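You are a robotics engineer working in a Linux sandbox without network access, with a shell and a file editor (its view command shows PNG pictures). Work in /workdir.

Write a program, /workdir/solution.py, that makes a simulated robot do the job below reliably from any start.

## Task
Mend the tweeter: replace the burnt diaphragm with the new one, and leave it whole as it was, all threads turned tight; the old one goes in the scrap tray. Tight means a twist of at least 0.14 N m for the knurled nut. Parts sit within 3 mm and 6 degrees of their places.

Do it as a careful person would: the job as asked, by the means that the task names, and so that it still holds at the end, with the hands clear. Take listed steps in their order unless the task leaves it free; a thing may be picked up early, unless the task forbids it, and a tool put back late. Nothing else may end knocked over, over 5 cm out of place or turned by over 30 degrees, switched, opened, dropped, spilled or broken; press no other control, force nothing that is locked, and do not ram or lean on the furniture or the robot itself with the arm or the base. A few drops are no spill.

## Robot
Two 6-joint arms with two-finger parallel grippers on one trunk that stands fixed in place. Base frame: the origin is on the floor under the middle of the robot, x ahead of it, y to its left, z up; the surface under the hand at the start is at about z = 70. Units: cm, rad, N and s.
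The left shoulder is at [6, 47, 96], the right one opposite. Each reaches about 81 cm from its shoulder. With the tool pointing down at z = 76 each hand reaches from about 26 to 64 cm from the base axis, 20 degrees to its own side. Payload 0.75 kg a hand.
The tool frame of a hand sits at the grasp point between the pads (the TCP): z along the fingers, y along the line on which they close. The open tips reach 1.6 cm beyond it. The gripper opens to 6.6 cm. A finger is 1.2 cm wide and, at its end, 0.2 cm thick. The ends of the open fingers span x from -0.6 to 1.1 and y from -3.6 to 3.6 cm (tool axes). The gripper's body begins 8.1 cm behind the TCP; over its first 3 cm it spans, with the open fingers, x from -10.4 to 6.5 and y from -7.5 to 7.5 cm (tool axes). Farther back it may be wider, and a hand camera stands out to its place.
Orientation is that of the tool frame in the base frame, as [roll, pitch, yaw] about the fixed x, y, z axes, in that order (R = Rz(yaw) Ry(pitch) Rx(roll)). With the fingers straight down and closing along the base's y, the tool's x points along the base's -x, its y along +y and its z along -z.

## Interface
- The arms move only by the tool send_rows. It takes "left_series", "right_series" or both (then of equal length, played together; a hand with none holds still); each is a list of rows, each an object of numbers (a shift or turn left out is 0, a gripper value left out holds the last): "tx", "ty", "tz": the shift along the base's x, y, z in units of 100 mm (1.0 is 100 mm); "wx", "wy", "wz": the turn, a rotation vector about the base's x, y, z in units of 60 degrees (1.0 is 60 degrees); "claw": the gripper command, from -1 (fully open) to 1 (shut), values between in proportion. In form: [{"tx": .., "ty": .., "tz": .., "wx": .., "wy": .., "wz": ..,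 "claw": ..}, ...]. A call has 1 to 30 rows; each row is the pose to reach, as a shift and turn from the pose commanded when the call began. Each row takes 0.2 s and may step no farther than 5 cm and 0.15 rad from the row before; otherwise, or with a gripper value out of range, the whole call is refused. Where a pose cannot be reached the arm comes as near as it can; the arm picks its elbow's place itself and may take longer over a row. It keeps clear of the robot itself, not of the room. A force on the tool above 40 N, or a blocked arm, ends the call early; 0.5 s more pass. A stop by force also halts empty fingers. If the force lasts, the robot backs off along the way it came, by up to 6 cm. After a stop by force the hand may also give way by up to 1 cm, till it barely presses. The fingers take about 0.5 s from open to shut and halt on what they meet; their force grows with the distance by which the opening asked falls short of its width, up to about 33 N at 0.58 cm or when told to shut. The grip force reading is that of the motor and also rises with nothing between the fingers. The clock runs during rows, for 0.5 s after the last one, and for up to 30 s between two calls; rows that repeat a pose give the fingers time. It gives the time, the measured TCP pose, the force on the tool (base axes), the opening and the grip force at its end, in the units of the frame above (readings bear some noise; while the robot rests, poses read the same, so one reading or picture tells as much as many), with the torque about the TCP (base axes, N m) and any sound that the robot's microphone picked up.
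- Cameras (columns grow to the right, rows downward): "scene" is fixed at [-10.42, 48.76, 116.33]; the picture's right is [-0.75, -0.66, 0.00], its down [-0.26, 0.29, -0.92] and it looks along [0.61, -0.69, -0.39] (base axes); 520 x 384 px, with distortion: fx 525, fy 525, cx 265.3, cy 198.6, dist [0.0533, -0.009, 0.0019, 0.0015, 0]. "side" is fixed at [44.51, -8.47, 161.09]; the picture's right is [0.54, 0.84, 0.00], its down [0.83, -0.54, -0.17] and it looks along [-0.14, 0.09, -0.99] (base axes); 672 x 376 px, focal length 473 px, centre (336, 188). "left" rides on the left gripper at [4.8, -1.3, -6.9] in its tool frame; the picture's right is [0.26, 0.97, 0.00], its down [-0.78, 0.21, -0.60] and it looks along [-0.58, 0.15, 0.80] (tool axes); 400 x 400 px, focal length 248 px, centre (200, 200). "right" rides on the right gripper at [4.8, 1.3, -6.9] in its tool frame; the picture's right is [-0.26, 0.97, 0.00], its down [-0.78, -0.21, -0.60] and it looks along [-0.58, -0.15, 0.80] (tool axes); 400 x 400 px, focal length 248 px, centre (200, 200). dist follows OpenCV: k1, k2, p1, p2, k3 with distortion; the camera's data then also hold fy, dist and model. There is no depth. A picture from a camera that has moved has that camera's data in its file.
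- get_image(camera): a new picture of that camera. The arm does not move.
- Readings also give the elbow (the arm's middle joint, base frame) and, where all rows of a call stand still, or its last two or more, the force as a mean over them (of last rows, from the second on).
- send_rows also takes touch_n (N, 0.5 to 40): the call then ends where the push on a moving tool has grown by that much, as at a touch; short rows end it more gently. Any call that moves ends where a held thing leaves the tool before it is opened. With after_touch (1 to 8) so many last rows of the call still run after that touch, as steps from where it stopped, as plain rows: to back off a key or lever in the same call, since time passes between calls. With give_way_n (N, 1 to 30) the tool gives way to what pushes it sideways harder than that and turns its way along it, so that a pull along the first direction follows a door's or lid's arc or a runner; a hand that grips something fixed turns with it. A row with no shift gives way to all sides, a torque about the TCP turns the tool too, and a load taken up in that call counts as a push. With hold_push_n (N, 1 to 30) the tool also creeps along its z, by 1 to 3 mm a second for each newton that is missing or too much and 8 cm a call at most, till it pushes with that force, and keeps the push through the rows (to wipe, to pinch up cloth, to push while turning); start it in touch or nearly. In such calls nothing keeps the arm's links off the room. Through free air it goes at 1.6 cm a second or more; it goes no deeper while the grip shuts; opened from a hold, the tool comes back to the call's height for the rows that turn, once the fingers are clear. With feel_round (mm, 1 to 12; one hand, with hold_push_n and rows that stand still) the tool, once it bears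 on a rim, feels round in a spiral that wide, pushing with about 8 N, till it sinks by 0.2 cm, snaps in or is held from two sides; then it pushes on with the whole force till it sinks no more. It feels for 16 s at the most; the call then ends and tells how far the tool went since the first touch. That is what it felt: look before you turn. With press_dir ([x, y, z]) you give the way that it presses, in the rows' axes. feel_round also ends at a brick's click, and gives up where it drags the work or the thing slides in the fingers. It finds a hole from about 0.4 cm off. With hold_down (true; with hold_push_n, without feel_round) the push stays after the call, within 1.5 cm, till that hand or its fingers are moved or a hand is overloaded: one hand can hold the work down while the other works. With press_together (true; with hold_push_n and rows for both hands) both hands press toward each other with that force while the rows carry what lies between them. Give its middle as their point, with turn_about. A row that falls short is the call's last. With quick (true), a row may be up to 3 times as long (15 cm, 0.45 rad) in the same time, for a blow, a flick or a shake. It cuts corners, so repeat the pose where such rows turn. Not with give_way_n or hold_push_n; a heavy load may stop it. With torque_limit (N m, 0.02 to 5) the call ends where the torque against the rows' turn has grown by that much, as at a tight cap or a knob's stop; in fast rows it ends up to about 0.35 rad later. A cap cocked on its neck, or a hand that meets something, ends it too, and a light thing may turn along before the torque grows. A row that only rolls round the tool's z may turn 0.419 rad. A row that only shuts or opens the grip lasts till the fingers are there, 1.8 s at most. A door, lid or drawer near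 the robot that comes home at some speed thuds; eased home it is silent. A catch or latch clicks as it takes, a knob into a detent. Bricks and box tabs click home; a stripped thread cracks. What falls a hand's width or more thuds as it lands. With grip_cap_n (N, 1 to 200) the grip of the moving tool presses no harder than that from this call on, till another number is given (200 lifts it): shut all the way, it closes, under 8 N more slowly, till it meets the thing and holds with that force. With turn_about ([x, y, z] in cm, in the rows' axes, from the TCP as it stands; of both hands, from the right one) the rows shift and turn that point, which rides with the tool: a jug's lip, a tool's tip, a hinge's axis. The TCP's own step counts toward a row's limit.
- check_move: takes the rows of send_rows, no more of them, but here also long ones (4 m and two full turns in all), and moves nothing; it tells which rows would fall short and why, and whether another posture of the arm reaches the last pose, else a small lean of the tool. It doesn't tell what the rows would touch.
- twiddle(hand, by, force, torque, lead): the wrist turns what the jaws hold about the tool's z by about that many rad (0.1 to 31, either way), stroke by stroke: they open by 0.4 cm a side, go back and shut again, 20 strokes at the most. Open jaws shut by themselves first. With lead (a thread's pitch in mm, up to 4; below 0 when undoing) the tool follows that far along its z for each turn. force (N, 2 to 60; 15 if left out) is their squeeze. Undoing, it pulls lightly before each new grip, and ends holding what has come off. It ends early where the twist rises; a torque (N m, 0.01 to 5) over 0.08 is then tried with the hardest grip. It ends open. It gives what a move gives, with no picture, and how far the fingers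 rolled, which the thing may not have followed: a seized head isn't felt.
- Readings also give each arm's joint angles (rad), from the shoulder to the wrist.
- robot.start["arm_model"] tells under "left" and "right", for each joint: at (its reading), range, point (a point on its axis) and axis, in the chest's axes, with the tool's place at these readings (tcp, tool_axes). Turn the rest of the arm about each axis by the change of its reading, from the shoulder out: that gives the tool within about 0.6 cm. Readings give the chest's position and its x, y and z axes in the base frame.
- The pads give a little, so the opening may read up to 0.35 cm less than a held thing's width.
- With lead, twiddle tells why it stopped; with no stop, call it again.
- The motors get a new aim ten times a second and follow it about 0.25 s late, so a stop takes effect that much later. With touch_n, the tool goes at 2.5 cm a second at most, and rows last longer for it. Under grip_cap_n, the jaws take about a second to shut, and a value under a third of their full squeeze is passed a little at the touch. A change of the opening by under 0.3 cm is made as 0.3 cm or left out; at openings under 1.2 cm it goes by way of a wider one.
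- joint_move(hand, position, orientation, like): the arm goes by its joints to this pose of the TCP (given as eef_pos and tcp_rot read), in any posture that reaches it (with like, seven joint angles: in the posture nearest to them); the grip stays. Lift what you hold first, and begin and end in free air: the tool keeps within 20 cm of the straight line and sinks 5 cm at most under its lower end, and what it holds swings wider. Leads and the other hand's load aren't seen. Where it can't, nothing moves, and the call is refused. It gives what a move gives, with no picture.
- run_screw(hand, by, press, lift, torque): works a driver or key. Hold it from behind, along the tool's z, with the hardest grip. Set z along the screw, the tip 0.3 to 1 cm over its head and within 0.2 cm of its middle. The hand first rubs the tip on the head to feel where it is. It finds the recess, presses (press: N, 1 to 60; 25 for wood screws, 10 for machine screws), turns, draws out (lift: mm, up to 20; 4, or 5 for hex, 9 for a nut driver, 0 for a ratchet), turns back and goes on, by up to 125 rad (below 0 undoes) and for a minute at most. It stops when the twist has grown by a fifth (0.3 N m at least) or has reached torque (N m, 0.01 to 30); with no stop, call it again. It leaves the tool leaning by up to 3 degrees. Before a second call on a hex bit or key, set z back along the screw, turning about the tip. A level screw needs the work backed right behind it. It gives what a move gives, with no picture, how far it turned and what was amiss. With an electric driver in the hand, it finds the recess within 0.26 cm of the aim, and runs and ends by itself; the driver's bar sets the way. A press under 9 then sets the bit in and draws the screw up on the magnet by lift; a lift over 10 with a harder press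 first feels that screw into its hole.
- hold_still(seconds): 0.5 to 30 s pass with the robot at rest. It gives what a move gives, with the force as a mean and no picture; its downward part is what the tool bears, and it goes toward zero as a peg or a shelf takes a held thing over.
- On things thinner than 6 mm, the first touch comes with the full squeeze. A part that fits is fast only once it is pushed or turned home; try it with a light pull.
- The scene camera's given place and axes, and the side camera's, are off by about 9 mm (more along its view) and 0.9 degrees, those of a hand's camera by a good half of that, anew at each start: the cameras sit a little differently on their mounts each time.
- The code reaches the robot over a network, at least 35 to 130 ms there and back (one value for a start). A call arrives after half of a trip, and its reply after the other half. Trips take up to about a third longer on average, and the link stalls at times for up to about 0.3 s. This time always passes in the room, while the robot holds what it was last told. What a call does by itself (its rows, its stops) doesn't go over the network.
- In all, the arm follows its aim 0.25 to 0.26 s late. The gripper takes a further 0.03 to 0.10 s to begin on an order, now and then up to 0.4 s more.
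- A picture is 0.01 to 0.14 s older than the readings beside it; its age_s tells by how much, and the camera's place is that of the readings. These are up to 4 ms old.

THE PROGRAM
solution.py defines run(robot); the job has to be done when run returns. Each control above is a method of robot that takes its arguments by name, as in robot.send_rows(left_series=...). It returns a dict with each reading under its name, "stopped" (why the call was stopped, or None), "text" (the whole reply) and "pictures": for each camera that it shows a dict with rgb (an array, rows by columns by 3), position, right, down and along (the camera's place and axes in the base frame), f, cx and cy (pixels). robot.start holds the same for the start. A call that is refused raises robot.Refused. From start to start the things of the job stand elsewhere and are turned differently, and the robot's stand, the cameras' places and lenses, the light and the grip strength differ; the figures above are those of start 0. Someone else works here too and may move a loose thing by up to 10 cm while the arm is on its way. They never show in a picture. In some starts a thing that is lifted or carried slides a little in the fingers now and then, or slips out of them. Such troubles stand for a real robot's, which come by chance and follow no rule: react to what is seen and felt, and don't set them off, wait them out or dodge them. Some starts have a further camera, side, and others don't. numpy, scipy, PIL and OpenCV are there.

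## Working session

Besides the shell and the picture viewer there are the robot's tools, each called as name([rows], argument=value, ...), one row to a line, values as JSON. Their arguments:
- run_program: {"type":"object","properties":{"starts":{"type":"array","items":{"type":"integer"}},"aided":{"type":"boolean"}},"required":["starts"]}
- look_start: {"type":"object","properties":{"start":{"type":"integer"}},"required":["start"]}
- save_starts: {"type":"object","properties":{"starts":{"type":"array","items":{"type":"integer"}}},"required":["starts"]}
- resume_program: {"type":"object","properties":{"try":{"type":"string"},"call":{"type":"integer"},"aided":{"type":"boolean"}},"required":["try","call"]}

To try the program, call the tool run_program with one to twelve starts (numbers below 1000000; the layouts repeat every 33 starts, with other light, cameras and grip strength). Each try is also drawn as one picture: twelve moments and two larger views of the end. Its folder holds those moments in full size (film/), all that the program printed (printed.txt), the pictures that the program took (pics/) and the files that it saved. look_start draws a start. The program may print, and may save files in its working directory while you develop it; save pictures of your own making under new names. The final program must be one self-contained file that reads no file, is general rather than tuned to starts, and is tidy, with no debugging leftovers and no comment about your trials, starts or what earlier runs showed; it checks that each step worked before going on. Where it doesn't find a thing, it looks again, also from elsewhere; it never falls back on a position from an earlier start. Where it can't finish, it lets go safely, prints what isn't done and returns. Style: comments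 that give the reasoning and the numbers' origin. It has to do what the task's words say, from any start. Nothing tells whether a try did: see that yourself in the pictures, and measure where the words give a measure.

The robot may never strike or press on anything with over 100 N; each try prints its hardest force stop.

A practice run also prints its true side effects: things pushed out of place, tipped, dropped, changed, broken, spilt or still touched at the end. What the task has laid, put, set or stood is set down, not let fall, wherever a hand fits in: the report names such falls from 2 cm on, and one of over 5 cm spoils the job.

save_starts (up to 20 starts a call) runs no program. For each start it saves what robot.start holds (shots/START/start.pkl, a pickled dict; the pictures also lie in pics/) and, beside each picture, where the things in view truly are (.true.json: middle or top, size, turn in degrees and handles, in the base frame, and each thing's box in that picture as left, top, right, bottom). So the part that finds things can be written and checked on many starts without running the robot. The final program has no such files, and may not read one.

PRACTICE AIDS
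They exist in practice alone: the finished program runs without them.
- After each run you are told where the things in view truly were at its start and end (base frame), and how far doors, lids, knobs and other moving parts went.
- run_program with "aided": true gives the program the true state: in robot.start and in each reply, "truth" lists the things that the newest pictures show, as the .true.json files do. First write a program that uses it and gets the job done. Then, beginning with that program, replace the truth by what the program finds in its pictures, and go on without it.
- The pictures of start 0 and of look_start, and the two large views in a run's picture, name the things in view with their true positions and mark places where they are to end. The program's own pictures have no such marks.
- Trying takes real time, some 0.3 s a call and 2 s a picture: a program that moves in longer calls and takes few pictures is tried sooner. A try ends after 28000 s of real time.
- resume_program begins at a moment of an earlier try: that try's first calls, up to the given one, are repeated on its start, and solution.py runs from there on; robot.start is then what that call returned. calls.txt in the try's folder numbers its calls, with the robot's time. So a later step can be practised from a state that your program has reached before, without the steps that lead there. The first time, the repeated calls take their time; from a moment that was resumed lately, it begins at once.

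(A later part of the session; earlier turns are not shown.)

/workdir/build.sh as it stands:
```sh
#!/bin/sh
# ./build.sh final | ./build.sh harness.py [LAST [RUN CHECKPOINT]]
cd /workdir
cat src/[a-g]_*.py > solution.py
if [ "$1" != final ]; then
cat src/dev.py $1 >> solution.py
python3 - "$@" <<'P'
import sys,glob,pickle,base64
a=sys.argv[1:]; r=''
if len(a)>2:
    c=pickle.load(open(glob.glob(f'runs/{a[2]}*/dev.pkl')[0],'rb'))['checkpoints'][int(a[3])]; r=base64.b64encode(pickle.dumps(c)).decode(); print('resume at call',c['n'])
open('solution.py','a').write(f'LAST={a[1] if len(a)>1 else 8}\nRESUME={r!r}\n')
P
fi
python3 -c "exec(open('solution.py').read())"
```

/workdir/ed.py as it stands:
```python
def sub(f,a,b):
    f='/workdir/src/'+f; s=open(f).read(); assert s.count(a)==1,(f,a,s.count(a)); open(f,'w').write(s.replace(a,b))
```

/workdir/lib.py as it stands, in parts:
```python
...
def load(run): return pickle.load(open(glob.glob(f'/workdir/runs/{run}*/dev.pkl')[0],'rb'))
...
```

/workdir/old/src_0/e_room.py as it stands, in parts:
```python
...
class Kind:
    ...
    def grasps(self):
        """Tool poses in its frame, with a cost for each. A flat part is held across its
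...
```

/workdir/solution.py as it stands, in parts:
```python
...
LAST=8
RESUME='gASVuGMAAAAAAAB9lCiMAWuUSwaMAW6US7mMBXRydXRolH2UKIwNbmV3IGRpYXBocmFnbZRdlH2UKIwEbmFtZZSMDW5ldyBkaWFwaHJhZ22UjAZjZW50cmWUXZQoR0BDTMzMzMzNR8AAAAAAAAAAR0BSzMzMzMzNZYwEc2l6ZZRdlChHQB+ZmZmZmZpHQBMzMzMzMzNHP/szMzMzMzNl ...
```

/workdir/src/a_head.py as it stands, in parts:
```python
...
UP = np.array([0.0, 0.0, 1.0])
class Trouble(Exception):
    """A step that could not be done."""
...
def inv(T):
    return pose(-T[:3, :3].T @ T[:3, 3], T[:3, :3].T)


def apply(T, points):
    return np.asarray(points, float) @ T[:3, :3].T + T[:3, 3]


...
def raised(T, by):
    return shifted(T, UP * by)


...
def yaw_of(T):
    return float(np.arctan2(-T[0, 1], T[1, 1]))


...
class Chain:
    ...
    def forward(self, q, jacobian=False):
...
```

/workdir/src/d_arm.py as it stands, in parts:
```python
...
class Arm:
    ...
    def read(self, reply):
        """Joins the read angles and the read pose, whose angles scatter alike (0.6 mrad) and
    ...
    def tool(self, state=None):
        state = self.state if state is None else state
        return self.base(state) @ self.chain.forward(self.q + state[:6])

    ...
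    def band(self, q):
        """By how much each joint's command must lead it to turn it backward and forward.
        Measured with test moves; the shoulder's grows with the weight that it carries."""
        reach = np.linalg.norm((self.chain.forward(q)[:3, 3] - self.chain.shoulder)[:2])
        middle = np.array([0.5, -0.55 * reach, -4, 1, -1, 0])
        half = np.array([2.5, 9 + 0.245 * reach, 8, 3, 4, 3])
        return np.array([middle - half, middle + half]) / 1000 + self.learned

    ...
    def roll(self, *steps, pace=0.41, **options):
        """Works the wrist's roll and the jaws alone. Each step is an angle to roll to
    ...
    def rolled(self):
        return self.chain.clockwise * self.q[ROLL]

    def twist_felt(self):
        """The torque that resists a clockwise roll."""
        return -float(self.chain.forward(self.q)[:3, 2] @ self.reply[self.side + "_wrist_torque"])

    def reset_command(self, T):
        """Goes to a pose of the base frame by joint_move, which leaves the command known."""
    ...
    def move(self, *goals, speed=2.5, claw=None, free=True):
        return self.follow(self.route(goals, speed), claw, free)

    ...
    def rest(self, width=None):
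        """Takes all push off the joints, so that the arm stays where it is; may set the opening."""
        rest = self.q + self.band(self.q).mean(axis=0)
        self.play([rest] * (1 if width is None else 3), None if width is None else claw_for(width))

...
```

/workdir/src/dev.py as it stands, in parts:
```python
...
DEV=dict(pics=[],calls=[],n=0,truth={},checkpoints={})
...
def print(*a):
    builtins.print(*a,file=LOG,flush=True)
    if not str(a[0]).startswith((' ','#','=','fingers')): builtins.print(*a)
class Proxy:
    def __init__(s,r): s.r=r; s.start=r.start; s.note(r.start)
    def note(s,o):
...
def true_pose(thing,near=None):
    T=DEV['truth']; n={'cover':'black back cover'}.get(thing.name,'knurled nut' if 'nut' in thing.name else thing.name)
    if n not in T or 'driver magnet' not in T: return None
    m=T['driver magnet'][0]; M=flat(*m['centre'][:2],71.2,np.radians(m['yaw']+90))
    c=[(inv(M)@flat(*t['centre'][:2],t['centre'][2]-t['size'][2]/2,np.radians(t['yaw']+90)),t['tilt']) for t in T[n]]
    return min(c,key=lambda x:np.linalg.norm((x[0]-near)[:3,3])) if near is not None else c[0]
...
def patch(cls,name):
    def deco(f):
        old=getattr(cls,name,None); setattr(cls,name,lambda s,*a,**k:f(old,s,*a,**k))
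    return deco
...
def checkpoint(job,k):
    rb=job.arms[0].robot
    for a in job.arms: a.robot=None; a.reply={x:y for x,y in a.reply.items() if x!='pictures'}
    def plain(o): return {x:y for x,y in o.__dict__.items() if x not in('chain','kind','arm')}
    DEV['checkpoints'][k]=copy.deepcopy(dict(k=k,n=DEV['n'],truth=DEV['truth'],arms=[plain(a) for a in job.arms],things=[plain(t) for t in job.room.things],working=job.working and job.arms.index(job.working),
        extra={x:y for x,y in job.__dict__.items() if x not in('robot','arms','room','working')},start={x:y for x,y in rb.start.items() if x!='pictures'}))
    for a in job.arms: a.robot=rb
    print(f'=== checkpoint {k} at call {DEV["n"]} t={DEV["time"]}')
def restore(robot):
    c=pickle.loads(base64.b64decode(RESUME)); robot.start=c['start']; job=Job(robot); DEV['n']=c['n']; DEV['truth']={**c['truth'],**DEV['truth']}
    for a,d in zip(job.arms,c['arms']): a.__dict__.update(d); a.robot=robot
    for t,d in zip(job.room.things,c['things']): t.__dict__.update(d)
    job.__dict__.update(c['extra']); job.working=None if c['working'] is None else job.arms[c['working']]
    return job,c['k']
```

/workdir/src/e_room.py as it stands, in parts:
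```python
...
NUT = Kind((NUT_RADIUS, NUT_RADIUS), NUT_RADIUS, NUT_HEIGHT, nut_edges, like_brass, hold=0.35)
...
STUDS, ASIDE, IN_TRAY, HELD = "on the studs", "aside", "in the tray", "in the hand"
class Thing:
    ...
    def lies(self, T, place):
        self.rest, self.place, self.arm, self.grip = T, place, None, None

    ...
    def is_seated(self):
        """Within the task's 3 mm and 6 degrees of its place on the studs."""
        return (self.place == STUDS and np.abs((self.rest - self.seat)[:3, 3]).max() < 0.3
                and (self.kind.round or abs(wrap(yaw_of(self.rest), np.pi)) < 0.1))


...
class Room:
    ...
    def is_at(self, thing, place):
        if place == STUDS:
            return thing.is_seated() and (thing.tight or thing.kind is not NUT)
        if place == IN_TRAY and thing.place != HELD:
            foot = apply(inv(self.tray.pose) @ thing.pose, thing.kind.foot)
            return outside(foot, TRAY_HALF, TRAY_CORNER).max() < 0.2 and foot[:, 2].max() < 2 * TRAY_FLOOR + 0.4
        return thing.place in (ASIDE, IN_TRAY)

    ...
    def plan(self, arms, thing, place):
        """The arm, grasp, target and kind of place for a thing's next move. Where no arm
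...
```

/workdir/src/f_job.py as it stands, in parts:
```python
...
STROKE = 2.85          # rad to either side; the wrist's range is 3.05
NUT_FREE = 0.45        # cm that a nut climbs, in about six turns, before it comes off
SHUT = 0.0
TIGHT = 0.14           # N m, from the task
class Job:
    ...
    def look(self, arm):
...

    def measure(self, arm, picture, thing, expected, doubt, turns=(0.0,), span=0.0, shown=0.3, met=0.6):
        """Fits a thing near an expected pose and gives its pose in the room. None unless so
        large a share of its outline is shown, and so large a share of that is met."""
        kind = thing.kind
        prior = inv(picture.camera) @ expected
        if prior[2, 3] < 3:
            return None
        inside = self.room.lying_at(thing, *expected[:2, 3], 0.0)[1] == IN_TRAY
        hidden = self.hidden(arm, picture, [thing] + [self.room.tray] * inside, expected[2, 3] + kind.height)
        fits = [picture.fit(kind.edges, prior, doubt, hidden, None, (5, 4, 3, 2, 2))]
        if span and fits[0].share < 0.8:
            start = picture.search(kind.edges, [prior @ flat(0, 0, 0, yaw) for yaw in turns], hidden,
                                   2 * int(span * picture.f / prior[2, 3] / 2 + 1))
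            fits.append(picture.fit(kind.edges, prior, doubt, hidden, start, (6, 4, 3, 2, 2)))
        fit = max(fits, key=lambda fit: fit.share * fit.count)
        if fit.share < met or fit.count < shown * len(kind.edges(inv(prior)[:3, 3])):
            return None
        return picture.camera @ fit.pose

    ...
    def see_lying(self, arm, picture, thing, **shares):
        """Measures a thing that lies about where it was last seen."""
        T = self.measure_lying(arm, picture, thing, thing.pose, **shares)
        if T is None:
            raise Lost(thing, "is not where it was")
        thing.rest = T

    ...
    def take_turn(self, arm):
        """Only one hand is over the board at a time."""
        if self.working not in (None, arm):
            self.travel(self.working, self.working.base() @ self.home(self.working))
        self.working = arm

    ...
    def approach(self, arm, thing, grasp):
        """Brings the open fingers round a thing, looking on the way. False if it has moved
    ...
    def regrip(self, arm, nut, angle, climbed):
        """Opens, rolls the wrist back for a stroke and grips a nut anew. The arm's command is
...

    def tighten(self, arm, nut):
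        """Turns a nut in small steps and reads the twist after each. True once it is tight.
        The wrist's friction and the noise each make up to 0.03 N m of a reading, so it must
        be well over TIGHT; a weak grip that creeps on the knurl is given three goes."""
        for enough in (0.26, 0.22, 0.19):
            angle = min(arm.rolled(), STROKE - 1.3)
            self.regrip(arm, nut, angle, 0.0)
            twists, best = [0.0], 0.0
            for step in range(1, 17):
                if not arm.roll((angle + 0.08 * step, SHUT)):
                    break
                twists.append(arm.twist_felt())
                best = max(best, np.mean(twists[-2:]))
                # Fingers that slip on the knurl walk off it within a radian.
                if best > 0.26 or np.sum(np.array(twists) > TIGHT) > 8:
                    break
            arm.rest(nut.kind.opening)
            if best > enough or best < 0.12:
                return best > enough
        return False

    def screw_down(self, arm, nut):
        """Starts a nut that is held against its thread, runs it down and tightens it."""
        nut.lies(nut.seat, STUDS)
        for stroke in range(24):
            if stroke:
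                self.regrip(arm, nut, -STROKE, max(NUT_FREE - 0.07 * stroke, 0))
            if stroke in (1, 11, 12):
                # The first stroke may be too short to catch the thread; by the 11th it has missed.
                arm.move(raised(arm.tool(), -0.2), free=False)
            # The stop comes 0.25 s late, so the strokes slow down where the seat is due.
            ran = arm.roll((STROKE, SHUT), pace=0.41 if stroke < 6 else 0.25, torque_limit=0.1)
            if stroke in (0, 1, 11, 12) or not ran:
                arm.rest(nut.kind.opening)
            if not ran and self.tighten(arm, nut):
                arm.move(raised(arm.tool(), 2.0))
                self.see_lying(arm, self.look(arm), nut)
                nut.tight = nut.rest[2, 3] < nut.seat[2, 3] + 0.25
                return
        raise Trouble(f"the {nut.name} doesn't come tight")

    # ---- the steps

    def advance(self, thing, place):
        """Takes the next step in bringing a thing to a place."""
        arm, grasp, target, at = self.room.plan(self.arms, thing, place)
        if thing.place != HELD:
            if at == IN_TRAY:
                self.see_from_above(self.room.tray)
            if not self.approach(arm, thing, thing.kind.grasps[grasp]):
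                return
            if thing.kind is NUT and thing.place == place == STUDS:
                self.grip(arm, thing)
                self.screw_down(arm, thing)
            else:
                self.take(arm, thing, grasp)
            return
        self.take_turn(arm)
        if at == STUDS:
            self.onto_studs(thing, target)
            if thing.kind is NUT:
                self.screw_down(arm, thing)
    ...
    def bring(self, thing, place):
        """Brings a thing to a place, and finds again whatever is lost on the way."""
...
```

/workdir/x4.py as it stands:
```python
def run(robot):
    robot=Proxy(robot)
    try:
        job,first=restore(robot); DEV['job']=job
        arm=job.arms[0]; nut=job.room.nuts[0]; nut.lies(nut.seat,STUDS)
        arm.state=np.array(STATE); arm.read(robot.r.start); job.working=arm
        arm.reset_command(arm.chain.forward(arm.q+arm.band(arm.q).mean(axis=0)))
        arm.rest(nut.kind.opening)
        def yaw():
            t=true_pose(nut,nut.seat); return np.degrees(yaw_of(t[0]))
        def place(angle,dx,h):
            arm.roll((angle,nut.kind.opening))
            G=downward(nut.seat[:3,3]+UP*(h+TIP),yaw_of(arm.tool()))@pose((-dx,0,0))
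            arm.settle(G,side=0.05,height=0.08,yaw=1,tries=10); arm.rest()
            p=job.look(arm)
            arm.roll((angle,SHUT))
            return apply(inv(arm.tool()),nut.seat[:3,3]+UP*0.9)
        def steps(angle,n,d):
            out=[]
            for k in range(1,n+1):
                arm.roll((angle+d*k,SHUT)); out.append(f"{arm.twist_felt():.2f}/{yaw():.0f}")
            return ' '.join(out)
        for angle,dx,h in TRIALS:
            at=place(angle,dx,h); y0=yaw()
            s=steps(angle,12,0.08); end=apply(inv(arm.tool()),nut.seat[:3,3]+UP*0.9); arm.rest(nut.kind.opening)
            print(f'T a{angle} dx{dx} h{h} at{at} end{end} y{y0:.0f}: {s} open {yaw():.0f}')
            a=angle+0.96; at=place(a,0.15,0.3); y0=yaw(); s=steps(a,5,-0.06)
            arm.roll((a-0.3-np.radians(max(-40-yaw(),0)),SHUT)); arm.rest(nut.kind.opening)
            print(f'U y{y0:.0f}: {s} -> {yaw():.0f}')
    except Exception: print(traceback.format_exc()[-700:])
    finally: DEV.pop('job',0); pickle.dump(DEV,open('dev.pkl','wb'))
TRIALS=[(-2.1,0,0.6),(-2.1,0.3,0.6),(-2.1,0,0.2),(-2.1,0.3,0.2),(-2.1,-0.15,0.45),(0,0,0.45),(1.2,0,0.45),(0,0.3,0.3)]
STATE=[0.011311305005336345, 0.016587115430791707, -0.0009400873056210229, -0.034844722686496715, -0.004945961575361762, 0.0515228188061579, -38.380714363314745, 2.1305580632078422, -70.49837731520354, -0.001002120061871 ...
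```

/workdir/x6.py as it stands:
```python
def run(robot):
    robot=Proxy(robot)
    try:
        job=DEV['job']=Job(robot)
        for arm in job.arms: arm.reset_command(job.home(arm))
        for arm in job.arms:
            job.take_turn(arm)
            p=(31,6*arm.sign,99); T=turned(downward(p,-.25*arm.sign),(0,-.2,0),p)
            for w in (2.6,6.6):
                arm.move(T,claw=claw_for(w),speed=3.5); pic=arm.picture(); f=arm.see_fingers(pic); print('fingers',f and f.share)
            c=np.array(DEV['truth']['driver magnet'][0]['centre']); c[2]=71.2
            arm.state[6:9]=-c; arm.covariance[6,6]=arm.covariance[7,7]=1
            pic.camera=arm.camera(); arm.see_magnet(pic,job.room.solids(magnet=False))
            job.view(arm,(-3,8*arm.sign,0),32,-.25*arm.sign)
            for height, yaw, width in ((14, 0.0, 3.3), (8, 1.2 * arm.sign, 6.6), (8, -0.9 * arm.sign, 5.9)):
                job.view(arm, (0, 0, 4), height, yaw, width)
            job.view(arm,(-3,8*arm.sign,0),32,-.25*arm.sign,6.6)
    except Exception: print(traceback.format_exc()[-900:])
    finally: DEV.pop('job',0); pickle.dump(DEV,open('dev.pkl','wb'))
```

```bash
cd /workdir && python3 - <<'P'
import pickle
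s=open('x4.py').read()
s=s[:s.index('TRIALS=[')]
def mk(name,run,call,trials,pre=''):
    d=pickle.load(open(f'/workdir/runs/{run}/dev.pkl','rb'))
    p=[x for x in d['pics'] if x['call']<call and x['side']=='right'][-1]
    t=s.replace("        for angle,dx,h in TRIALS:",pre+"        for angle,dx,h in TRIALS:")
    open(name,'w').write(t+f"TRIALS={trials}\nSTATE={p['state'].tolist()}\n")
mk('x6.py','016_start9',285,[(-2.1,0,0.45),(-2.1,0.3,0.3),(0,0,0.45),(1.2,0,0.45)])
t=open('x6.py').read().replace('max(-40-yaw()','max(-15-yaw()'); open('x6.py','w').write(t)
P
./build.sh x6.py 8 016_start9 6; tail -3 runs/016_start21/calls.txt; grep checkpoint runs/016_start21/log.txt | tail -2
```

```text
resume at call 218
400 625.3 s send_rows
401 625.4 s get_image
402 628.2 s send_rows
=== checkpoint 7 at call 333 t=507.6
=== checkpoint 8 at call 401 t=625.3
```

resume_program(try="016_start9", call=285, aided=true)

```text
start 9: the program ran to its end; ended at 649 s after 163 calls; force stops 0; side effects: none; picture: runs/019_start9/film.png
truly, at the start (base frame, cm): new diaphragm middle [41.0, -18.4, 72.0], turned -18.0 degrees; black back cover middle [43.5, -2.0, 76.0], turned -90.0 degrees; knurled nut middle [43.5, 1.0, 77.5], turned -90.0 degrees; knurled nut middle [43.5, -5.0, 77.5], turned -90.0 degrees; burnt diaphragm middle [43.5, -2.0, 75.2], turned -90.0 degrees; scrap top [44.5, 13.0, 71.6], turned -90.0 degrees; scrap tray middle [44.5, 13.0, 72.6], turned -90.0 degrees; small yellow t-shirt middle [41.2, -42.1, 72.6], its own corners (two of the hem, then the upper outer ends) [[43.0, -42.9, 70.1], [39.6, -37.0, 70.1], [37.4, -33.4, 70.5], [47.8, -49.4, 70.1]], the middle of its top edge [41.1, -30.6, 70.1], 24% lying open; driver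 magnet middle [43.5, -2.0, 74.6], turned -90.0 degrees; tweeter leaflet middle [61.0, -2.0, 84.5], turned -90.0 degrees; service board middle [51.0, -2.0, 71.0], turned -90.0 degrees; paint brush middle [66.0, -38.0, 70.8], turned 5.0 degrees; sponge middle [78.8, -24.0, 71.6]
truly, at the end (base frame, cm): new diaphragm middle [43.5, -2.0, 75.2], turned -90.0 degrees; black back cover middle [43.5, -2.1, 76.0], turned -90.0 degrees; knurled nut middle [34.9, 11.5, 71.9], turned -122.0 degrees; knurled nut middle [43.5, -5.1, 77.5], turned -104.0 degrees; burnt diaphragm middle [44.5, 12.7, 72.4], turned 90.0 degrees; scrap top [44.2, 13.0, 71.6], turned -90.0 degrees; driver magnet middle [43.5, -2.1, 74.6], turned -90.0 degrees; service board middle [51.0, -2.0, 71.0], turned -90.0 degrees; tweeter leaflet middle [61.0, -2.0, 84.5], turned -90.0 degrees; scrap tray middle [44.2, 13.0, 72.6], turned -90.0 degrees; small yellow t-shirt middle [41.2, -42.1, 72.6], its own corners (two of the hem, then the upper outer ends) [[43.0, -42.9, 70.1], [39.6, -37.0, 70.1], [37.4, -33.4, 70.5], [47.8, -49.4, 70.1]], the middle of its top edge [41.1, -30.6, 70.1], 24% lying open; sponge middle [78.8, -24.0, 71.6]; paint brush middle [66.0, -38.0, 70.8], turned 5.0 degrees
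T a-2.1 dx0 h0.45 at[-0.02  0.03  1.23] end[-0.29  0.02  1.27] y-35: 0.16/-39 0.17/-43 0.23/-48 0.24/-50 0.17/-50 0.14/-51 0.23/-51 0.30/-53 0.34/-55 0.32/-57 0.26/-58 0.18/-58 open -57
U y-57: -0.23/-56 -0.20/-54 -0.27/-52 -0.27/-51 -0.25/-49 -> -27
T a-2.1 dx0.3 h0.3 at[0.32 0.04 1.13] end[ 0.48 -0.09  1.22] y-27: 0.12/-30 0.18/-34 0.15/-38 0.23/-41 0.26/-43 0.34/-46 0.29/-48 0.34/-51 0.37/-54 0.36/-56 0.27/-57 0.22/-57 open -58
U y-58: -0.26/-56 -0.22/-54 -0.14/-51 -0.18/-48 -0.25/-45 -> -15
T a0 dx0 h0.45 at[-0.01 -0.    1.22] end[-0.1  -0.    1.21] y-15: 0.09/-19 0.09/-23 0.12/-28 0.14/-32 0.17/-37 0.19/-40 0.14/-41 0.23/-43 0.22/-46 0.30/-49 0.31/-52 0.33/-55 open -55
U y-55: -0.11/-55 -0.17/-55 -0.24/-54 -0.15/-52 -0.22/-50 -> -14
T a1.2 dx0 h0.45 at[ 0.03 -0.06  1.23] end[-0.08 -0.09  1.23] y-13: 0.03/-17 0.05/-22 0.07/-26 0.13/-31 0.14/-34 0.16/-36 0.18/-39 0.24/-42 0.25/-45 0.30/-49 0.26/-51 0.26/-51 open -52
U y-52: -0.16/-51 -0.19/-49 -0.13/-48 -0.21/-47 -0.22/-44 -> -14
```

```bash
cd /workdir && python3 - <<'P'
s=open('x4.py').read()
s=s[:s.index('TRIALS=[')]
a=s.index("        arm=job.arms[0]"); b=s.index("        def yaw():")
s=s[:a]+'''        for arm in job.arms: arm.read(robot.r.start); arm.reset_command(arm.chain.forward(arm.q+arm.band(arm.q).mean(axis=0)))
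        job.working=None; arm=job.arms[0]; nut=job.room.nuts[0]
'''+s[b:]
a=s.index("        for angle,dx,h in TRIALS:"); b=s.index("    except Exception")
s=s[:a]+'''        for n in (0,1,0):
            nut=job.room.nuts[n]; nut.lies(nut.seat,STUDS)
            job.approach(arm,nut,NUT.grasps[0])
            for rep in range(2 if n==0 else 1):
                a=1.5; at=place(a,0.1,0.3); y0=yaw(); s=steps(a,6,-0.06)
                for _ in range(3):
                    if yaw()<-35: arm.roll((arm.rolled()-np.radians(-20-yaw()),SHUT))
                arm.rest(nut.kind.opening)
                print(f'U nut {n} y{y0:.0f}: {s} -> {yaw():.0f}')
                angle=-1.0; at=place(angle,0.1,0.35); y0=yaw()
                s=steps(angle,18,0.08); end=apply(inv(arm.tool()),nut.seat[:3,3]+UP*0.9); arm.rest(nut.kind.opening)
                print(f'T at{at} end{end} y{y0:.0f}: {s} open {yaw():.0f}')
            arm.move(raised(arm.tool(),3))
'''+s[b:]
open('x7.py','w').write(s)
P
./build.sh x7.py 8 016_start21 8
```

```text
resume at call 401
```

resume_program(try="016_start21", call=402, aided=true)

```text
start 21: the program ran to its end; ended at 979 s after 201 calls; force stops 1, the hardest at 46 N; side effects: none; picture: runs/020_start21/film.png
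truly, at the start (base frame, cm): new diaphragm middle [40.2, -16.9, 72.0], turned -177.0 degrees; black back cover middle [38.5, -2.0, 76.0], turned -90.0 degrees; knurled nut middle [38.5, 1.0, 77.5], turned -90.0 degrees; knurled nut middle [38.5, -5.0, 77.5], turned -90.0 degrees; burnt diaphragm middle [38.5, -2.0, 75.2], turned -90.0 degrees; scrap top [36.9, 9.9, 71.6], turned 4.0 degrees; scrap tray middle [36.9, 9.9, 72.6], turned 4.0 degrees; driver magnet middle [38.5, -2.0, 74.6], turned -90.0 degrees; tweeter leaflet middle [56.0, -2.0, 84.5], turned -90.0 degrees; service board middle [46.0, -2.0, 71.0], turned -90.0 degrees; small yellow t-shirt middle [36.2, -42.1, 72.6], its own corners (two of the hem, then the upper outer ends) [[38.0, -42.9, 70.1], [34.6, -37.1, 70.1], [32.4, -33.4, 70.5], [42.8, -49.4, 70.1]], the middle of its top edge [36.1, -30.6, 70.1], 24% lying open
truly, at the end (base frame, cm): new diaphragm middle [41.0, 0.7, 75.2], turned 90.0 degrees; black back cover middle [40.9, 0.6, 76.0], turned -90.0 degrees; knurled nut middle [40.9, 3.7, 77.5], turned -171.0 degrees; knurled nut middle [41.0, -2.3, 77.5], turned 150.0 degrees; burnt diaphragm middle [38.5, 13.3, 72.4], turned 94.0 degrees; scrap top [39.3, 12.6, 71.6], turned 4.0 degrees; paint brush middle [61.0, -38.0, 70.8], turned 5.0 degrees; small yellow t-shirt middle [36.2, -42.1, 72.6], its own corners (two of the hem, then the upper outer ends) [[38.0, -42.9, 70.1], [34.6, -37.1, 70.1], [32.4, -33.4, 70.5], [42.8, -49.4, 70.1]], the middle of its top edge [36.1, -30.6, 70.1], 24% lying open; sponge middle [78.4, -20.7, 71.6]; scrap tray middle [39.3, 12.6, 72.6], turned 4.0 degrees; tweeter leaflet middle [58.4, 0.4, 84.5], turned -91.0 degrees; driver magnet middle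 [41.0, 0.7, 74.6], turned -90.0 degrees; third rim clip of the small front guard middle [91.5, -49.4, 77.9], turned to 70.0 degrees (shut 0.0, open 70.0); service board middle [48.4, 0.6, 71.0], turned -91.0 degrees; small smoke-grey fan impeller middle [87.4, -64.7, 73.8], turned -90.0 degrees
truly, parts that move: fourth rim clip of the small front guard turns from 0 (shut) to 70 (open) degrees: 70 at the start, 70 to 70 on the way, 70 at the end; third rim clip of the small front guard turns from 0 (shut) to 70 (open) degrees: 70 at the start, 70 to 70 on the way, 70 at the end
U nut 0 y-122: -0.25/-122 -0.24/-121 -0.15/-122 -0.12/-122 -0.18/-121 -0.23/-121 -> -120
T at[-0.79  0.3   1.08] end[-0.38  0.29  1.05] y-120: -0.02/-120 -0.00/-120 0.01/-120 -0.03/-120 -0.01/-120 0.03/-120 0.06/-120 0.04/-120 0.04/-120 0.08/-120 0.09/-120 0.05/-120 0.11/-120 0.08/-120 0.13/-120 0.12/-120 0.09/-120 0.12/-120 open -121
U nut 0 y-120: 0.04/-120 -0.02/-120 -0.00/-120 -0.04/-120 0.04/-120 -0.00/-120 -> -120
T at[0.62 1.04 1.38] end[ 1.21 -0.68  1.45] y-120: 0.00/-120 0.02/-120 -0.00/-120 -0.01/-120 -0.00/-120 0.00/-120 -0.04/-120 0.04/-120 -0.02/-120 0.01/-120 0.02/-120 -0.04/-120 -0.03/-120 -0.01/-120 0.00/-120 -0.02/-120 -0.04/-120 -0.03/-120 open -120
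return self.send(rows, self.command @ pose(R=turn(UP * (angle - first))), **options)
           ~~~~~~~~~^^^^^^^^^^^^^^^^^^^^^^^^^^^^^^^^^^^^^^^^^^^^^^^^^^^^^^^^^^^^^^^^^^^^
  File "solution.py", line 716, in send
    self.read(self.robot.send_rows(**{self.side + "_series": rows}, **options))
              ~~~~~~~~~~~~~~~~~~~~^^^^^^^^^^^^^^^^^^^^^^^^^^^^^^^^^^^^^^^^^^^^
  File "solution.py", line 1602, in g
    o=f(**k); DEV['n']+=1; s.note(o)
           ~~~~~~~~~~~~^^
Refused: row 2 steps farther than a row can; nothing moved
```

```bash
cd /workdir && python3 - <<'P'
from ed import sub
s=open('src/f_job.py').read()
a=s.index("    def tighten(self, arm, nut):"); b=s.index("    # ---- the steps")
new='''    def screw_down(self, arm, nut):
        """Starts a nut that is held against its thread and runs it down till the twist rises."""
        nut.lies(nut.seat, STUDS)
        for stroke in range(24):
            if stroke:
                self.regrip(arm, nut, -STROKE, max(NUT_FREE - 0.07 * stroke, 0))
            # The first stroke may be too short to catch the thread; by the 11th it has missed.
            pressed = stroke in (1, 11, 12)
            if pressed:
                arm.move(raised(arm.tool(), -0.2), free=False)
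            # The stop comes 0.25 s late, so the strokes slow down where the seat is due.
            ran = arm.roll((STROKE, SHUT), pace=0.41 if stroke < 6 else 0.25, torque_limit=0.1)
            if pressed or not stroke or not ran:
                arm.rest(nut.kind.opening)
            if not ran and stroke >= 5:
                return self.leave_nut(arm, nut)
        raise Trouble(f"the {nut.name} doesn't run down")

    def leave_nut(self, arm, nut):
        arm.move(raised(arm.tool(), 2.0))
        self.see_lying(arm, self.look(arm), nut)

    def twist_nut(self, arm, nut):
        """Turns a nut on in small steps with one grip, and gives the twist that it stood.
        One reading scatters by 0.04 N m, so this is the best mean of three in a row."""
        angle = min(arm.rolled(), STROKE - 1.2)
        self.regrip(arm, nut, angle, 0.0)
        start, twists, best = arm.tool(), [0.0, 0.0], 0.0
        for step in range(1, 15):
            if not arm.roll((angle + 0.08 * step, SHUT)):
                break
            twists.append(arm.twist_felt())
            best = max(best, np.mean(twists[-3:]))
            # Fingers that slip on the knurl walk off it sideways.
            if best > 2 * TIGHT or np.linalg.norm((arm.tool() - start)[:2, 3]) > 0.2:
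                break
        arm.rest(nut.kind.opening)
        return best

    def tighten(self, arm, nut):
        """The wrist's own friction makes up to 0.05 N m of the twist read, so that much over
        TIGHT will do; a clear margin beyond it is tried for first."""
        for margin in (0.11, 0.09, 0.07, 0.05, 0.05, 0.05):
            nut.twist = self.twist_nut(arm, nut)
            if nut.twist > TIGHT + margin:
                nut.tight = True
                break
            if nut.twist < 0.08:
                self.regrip(arm, nut, -STROKE, 0.0)
                arm.roll((STROKE, SHUT), pace=0.25, torque_limit=0.1)
                arm.rest(nut.kind.opening)
        self.leave_nut(arm, nut)

'''
open('src/f_job.py','w').write(s[:a]+new+s[b:])
sub('f_job.py','shown=0.3, met=0.6','shown=0.3, met=0.7')
sub('e_room.py','''            return thing.is_seated() and (thing.tight or thing.kind is not NUT)''','''            return thing.is_seated()''')
P
cat > x8.py <<'P'
def run(robot):
    robot=Proxy(robot)
    try:
        job,first=restore(robot); DEV['job']=job
        for nut in job.room.nuts: job.bring(nut,STUDS)
        checkpoint(job,8)
        for nut in job.room.nuts*2:
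            arm,grasp,_,_=job.room.plan(job.arms,nut,STUDS)
            job.approach(arm,nut,NUT.grasps[grasp]); job.tighten(arm,nut); print('T',nut.name,arm.side,round(nut.twist,2))
        job.take_turn(None)
    except Exception: print(traceback.format_exc()[-700:])
    finally: DEV.pop('job',0); pickle.dump(DEV,open('dev.pkl','wb'))
@patch(Job,'twist_nut')
def _(old,s,arm,nut):
    out=[]; tf=arm.twist_felt
    def f():
        v=tf(); out.append(f"{v:.2f}/{np.degrees(yaw_of(true_pose(nut,nut.seat)[0])):.0f}"); return v
    arm.twist_felt=f
    try: r=old(s,arm,nut)
    finally: del arm.twist_felt
    print('t',' '.join(out),f'-> {r:.2f}'); return r
P
./build.sh x8.py 8 016_start21 6
```

```text
resume at call 185
```

resume_program(try="016_start21", call=185, aided=true)

```text
start 21: the program ran to its end; ended at 623 s after 198 calls; force stops 0; side effects: none; picture: runs/021_start21/film.png
truly, at the start (base frame, cm): new diaphragm middle [40.2, -16.9, 72.0], turned -177.0 degrees; black back cover middle [38.5, -2.0, 76.0], turned -90.0 degrees; knurled nut middle [38.5, 1.0, 77.5], turned -90.0 degrees; knurled nut middle [38.5, -5.0, 77.5], turned -90.0 degrees; burnt diaphragm middle [38.5, -2.0, 75.2], turned -90.0 degrees; scrap top [36.9, 9.9, 71.6], turned 4.0 degrees; scrap tray middle [36.9, 9.9, 72.6], turned 4.0 degrees; driver magnet middle [38.5, -2.0, 74.6], turned -90.0 degrees; tweeter leaflet middle [56.0, -2.0, 84.5], turned -90.0 degrees; service board middle [46.0, -2.0, 71.0], turned -90.0 degrees; small yellow t-shirt middle [36.2, -42.1, 72.6], its own corners (two of the hem, then the upper outer ends) [[38.0, -42.9, 70.1], [34.6, -37.1, 70.1], [32.4, -33.4, 70.5], [42.8, -49.4, 70.1]], the middle of its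 top edge [36.1, -30.6, 70.1], 24% lying open
truly, at the end (base frame, cm): new diaphragm middle [38.6, -1.9, 75.2], turned 89.0 degrees; black back cover middle [38.5, -1.9, 76.0], turned -91.0 degrees; knurled nut middle [38.6, 1.0, 77.5], turned -176.0 degrees; knurled nut middle [38.5, -5.0, 77.5], turned -178.0 degrees; burnt diaphragm middle [38.3, 9.7, 72.4], turned 55.0 degrees; scrap top [36.8, 10.0, 71.6], turned 4.0 degrees; small yellow t-shirt middle [36.2, -42.1, 72.6], its own corners (two of the hem, then the upper outer ends) [[38.0, -42.9, 70.1], [34.6, -37.1, 70.1], [32.4, -33.4, 70.5], [42.8, -49.4, 70.1]], the middle of its top edge [36.1, -30.6, 70.1], 24% lying open; scrap tray middle [36.8, 10.0, 72.6], turned 4.0 degrees; driver magnet middle [38.6, -2.0, 74.6], turned -91.0 degrees; tweeter leaflet middle [56.0, -2.0, 84.5], turned -90.0 degrees; service board middle [46.1, -2.0, 71.0], turned -90.0 degrees; paint brush middle [61.0, -38.0, 70.8], turned 5.0 degrees
t 0.20/-48 0.27/-50 0.22/-53 0.27/-57 0.26/-60 0.24/-64 0.22/-68 0.23/-72 0.18/-76 0.29/-79 0.31/-83 0.27/-86 -> 0.29
T right nut right 0.29
t 0.01/-56 0.10/-60 0.06/-63 0.16/-66 0.21/-68 0.21/-71 0.23/-74 0.25/-76 0.22/-78 0.21/-79 0.26/-79 0.24/-80 0.29/-81 0.35/-83 -> 0.29
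T left nut left 0.29
t 0.30/-87 0.30/-87 0.23/-87 0.20/-87 0.13/-87 0.26/-87 0.25/-87 0.20/-87 0.23/-87 0.25/-87 0.35/-87 0.34/-87 -> 0.31
T right nut right 0.31
t 0.21/-83 0.22/-84 0.30/-84 0.39/-85 -> 0.30
T left nut left 0.3
```

```bash
cd /workdir && python3 - <<'P'
import pickle
for r in ('021_start21','016_start21'):
    d=pickle.load(open(f'runs/{r}/dev.pkl','rb')); last=None
    for p in d['pics']:
        t=p['truth'].get('burnt diaphragm',[{}])[0]; k=(t.get('centre'),t.get('yaw'))
        if k!=last and p['call']>150: print(r,p['call'],p['t'],p['side'],k,p['truth']['scrap tray'][0]['centre'])
        last=k
P
grep -n "PLAN\|checkpoint" runs/021_start21/log.txt | cut -c1-150
```

```text
021_start21 187 320.5 right ([35.9, 10.7, 72.4], 95.0) [36.7, 9.9, 72.6]
021_start21 237 410.0 right ([36.0, 10.7, 72.4], 95.0) [36.7, 10.0, 72.6]
021_start21 316 547.1 right ([38.3, 9.7, 72.4], 55.0) [36.8, 10.0, 72.6]
016_start21 401 625.3 left ([36.0, 10.7, 72.4], 95.0) [36.7, 10.0, 72.6]
1: #185 t=318.1 PLAN right nut on the studs: right grasp yaw 60 lean 0 -> [ 0.   -3.    5.63] y-0.0 t0.0 on the studs
8: #193 t=325.8 PLAN right nut on the studs: right grasp yaw 59 lean 0 -> [ 0.   -3.    5.63] y-0.0 t0.0 on the studs
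51: #237 t=410.0 PLAN left nut on the studs: left grasp yaw -30 lean 0 -> [0.   3.   5.63] y-30.0 t0.0 on the studs
59: #248 t=425.8 PLAN left nut on the studs: left grasp yaw -30 lean 0 -> [0.   3.   5.63] y-30.0 t0.0 on the studs
102:=== checkpoint 8 at call 292 t=521.9
103: #292 t=521.9 PLAN right nut on the studs: right grasp yaw 60 lean 0 -> [ 0.   -3.    5.63] y-0.0 t0.0 on the studs
125: #316 t=547.1 PLAN left nut on the studs: left grasp yaw -60 lean 0 -> [0.   3.   5.63] y-0.0 t0.0 on the studs
149: #343 t=574.7 PLAN right nut on the studs: right grasp yaw 60 lean 0 -> [ 0.   -3.    5.63] y-0.0 t0.0 on the studs
170: #365 t=601.2 PLAN left nut on the studs: left grasp yaw -60 lean 0 -> [0.   3.   5.63] y-0.0 t0.0 on the studs
```

View /workdir/runs/021_start21/film.png

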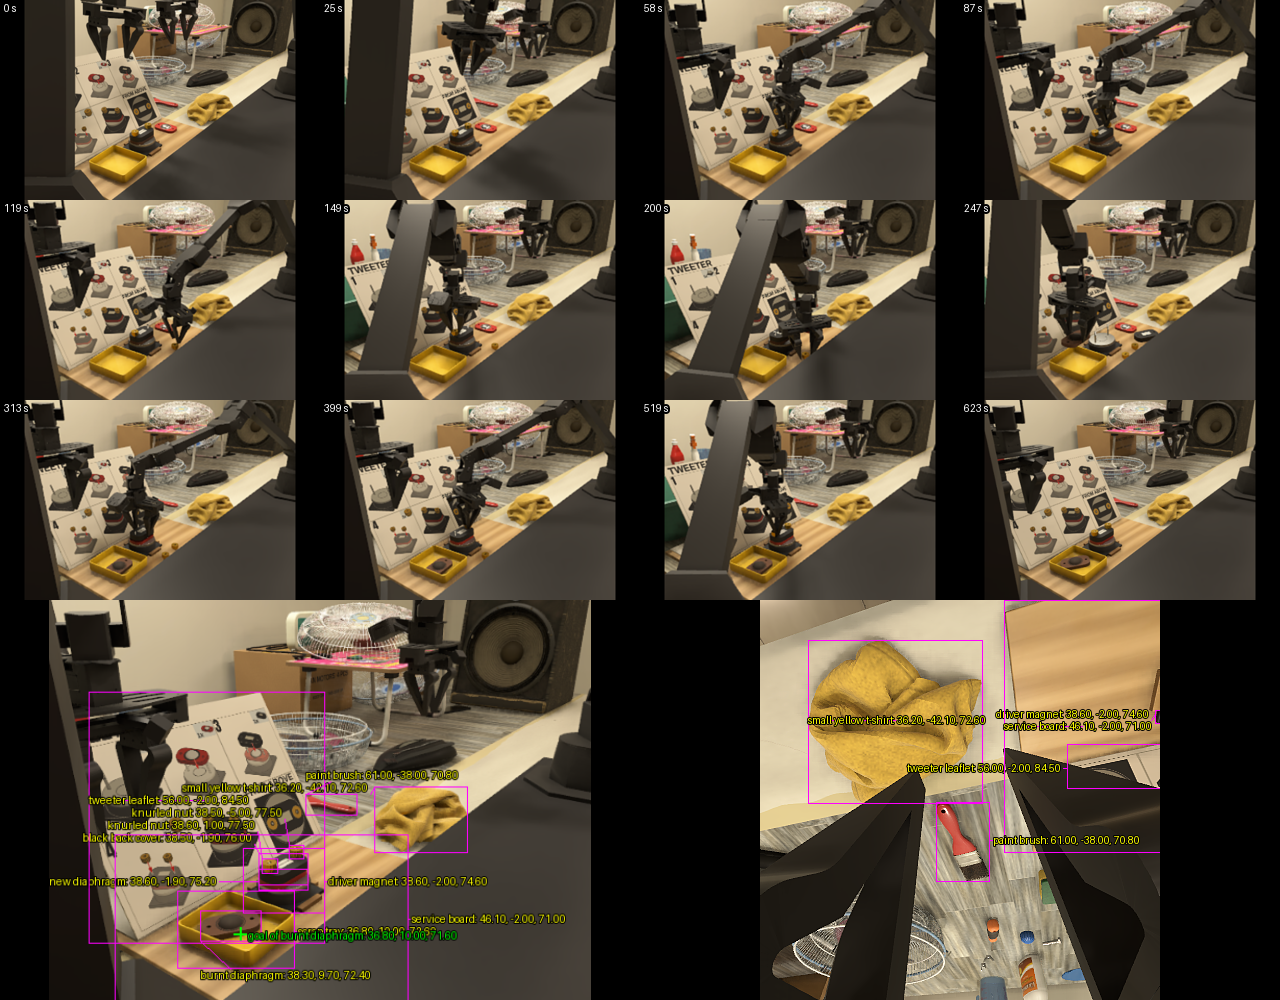

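```bash
cd /workdir && cat > x3.py <<'P'
@patch(Job,'twist_nut')
def _(old,s,arm,nut):
    out=[]; tf=arm.twist_felt
    def f():
        v=tf(); t=true_pose(nut,nut.seat); out.append(f"{v:.2f}"+('' if t is None else f"/{np.degrees(yaw_of(t[0])):.0f}")); return v
    arm.twist_felt=f
    try: r=old(s,arm,nut)
    finally: del arm.twist_felt
    print(' TWIST',nut.name,arm.side,' '.join(out),f'-> {r:.2f}'); DEV.setdefault('tw',[]).append(f"{nut.name[0]}{r:.2f}"); return r
@patch(Job,'steps')
def _(old,s):
    out=[]
    for k,(name,f) in enumerate(old(s)):
        def g(k=k,f=f): checkpoint(s,k); f()
        out.append((name,g))
    return out[DEV.get('first',0):LAST]
_run=run; _Job=Job
def run(robot):
    global Job
    robot=Proxy(robot)
    try:
        if RESUME: job,DEV['first']=restore(robot)
        else: job=_Job(robot)
        DEV['job']=job; Job=lambda robot: job
        _run(robot); print('end',DEV['time'],*DEV.get('tw',[]))
    except Exception: print(traceback.format_exc()[-700:])
    finally: Job=_Job; DEV.pop('job',0); pickle.dump(DEV,open('dev.pkl','wb'))
P
sed -i 's/s.r=r; s.start=r.start; s.note(r.start)/s.r=r; s.start=r.start; s.note(r.start); s.Refused=r.Refused/' src/dev.py
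tail -30 src/f_job.py | head -5; ./build.sh x3.py 11; python3 -m pyflakes solution.py 2>/dev/null | head
```

```text
    def let_go(self):
        """Sets down whatever is held, on a free spot or else right below, and opens."""
        self.back_off()
        for thing in self.room.things:
            if thing.place == HELD:
```

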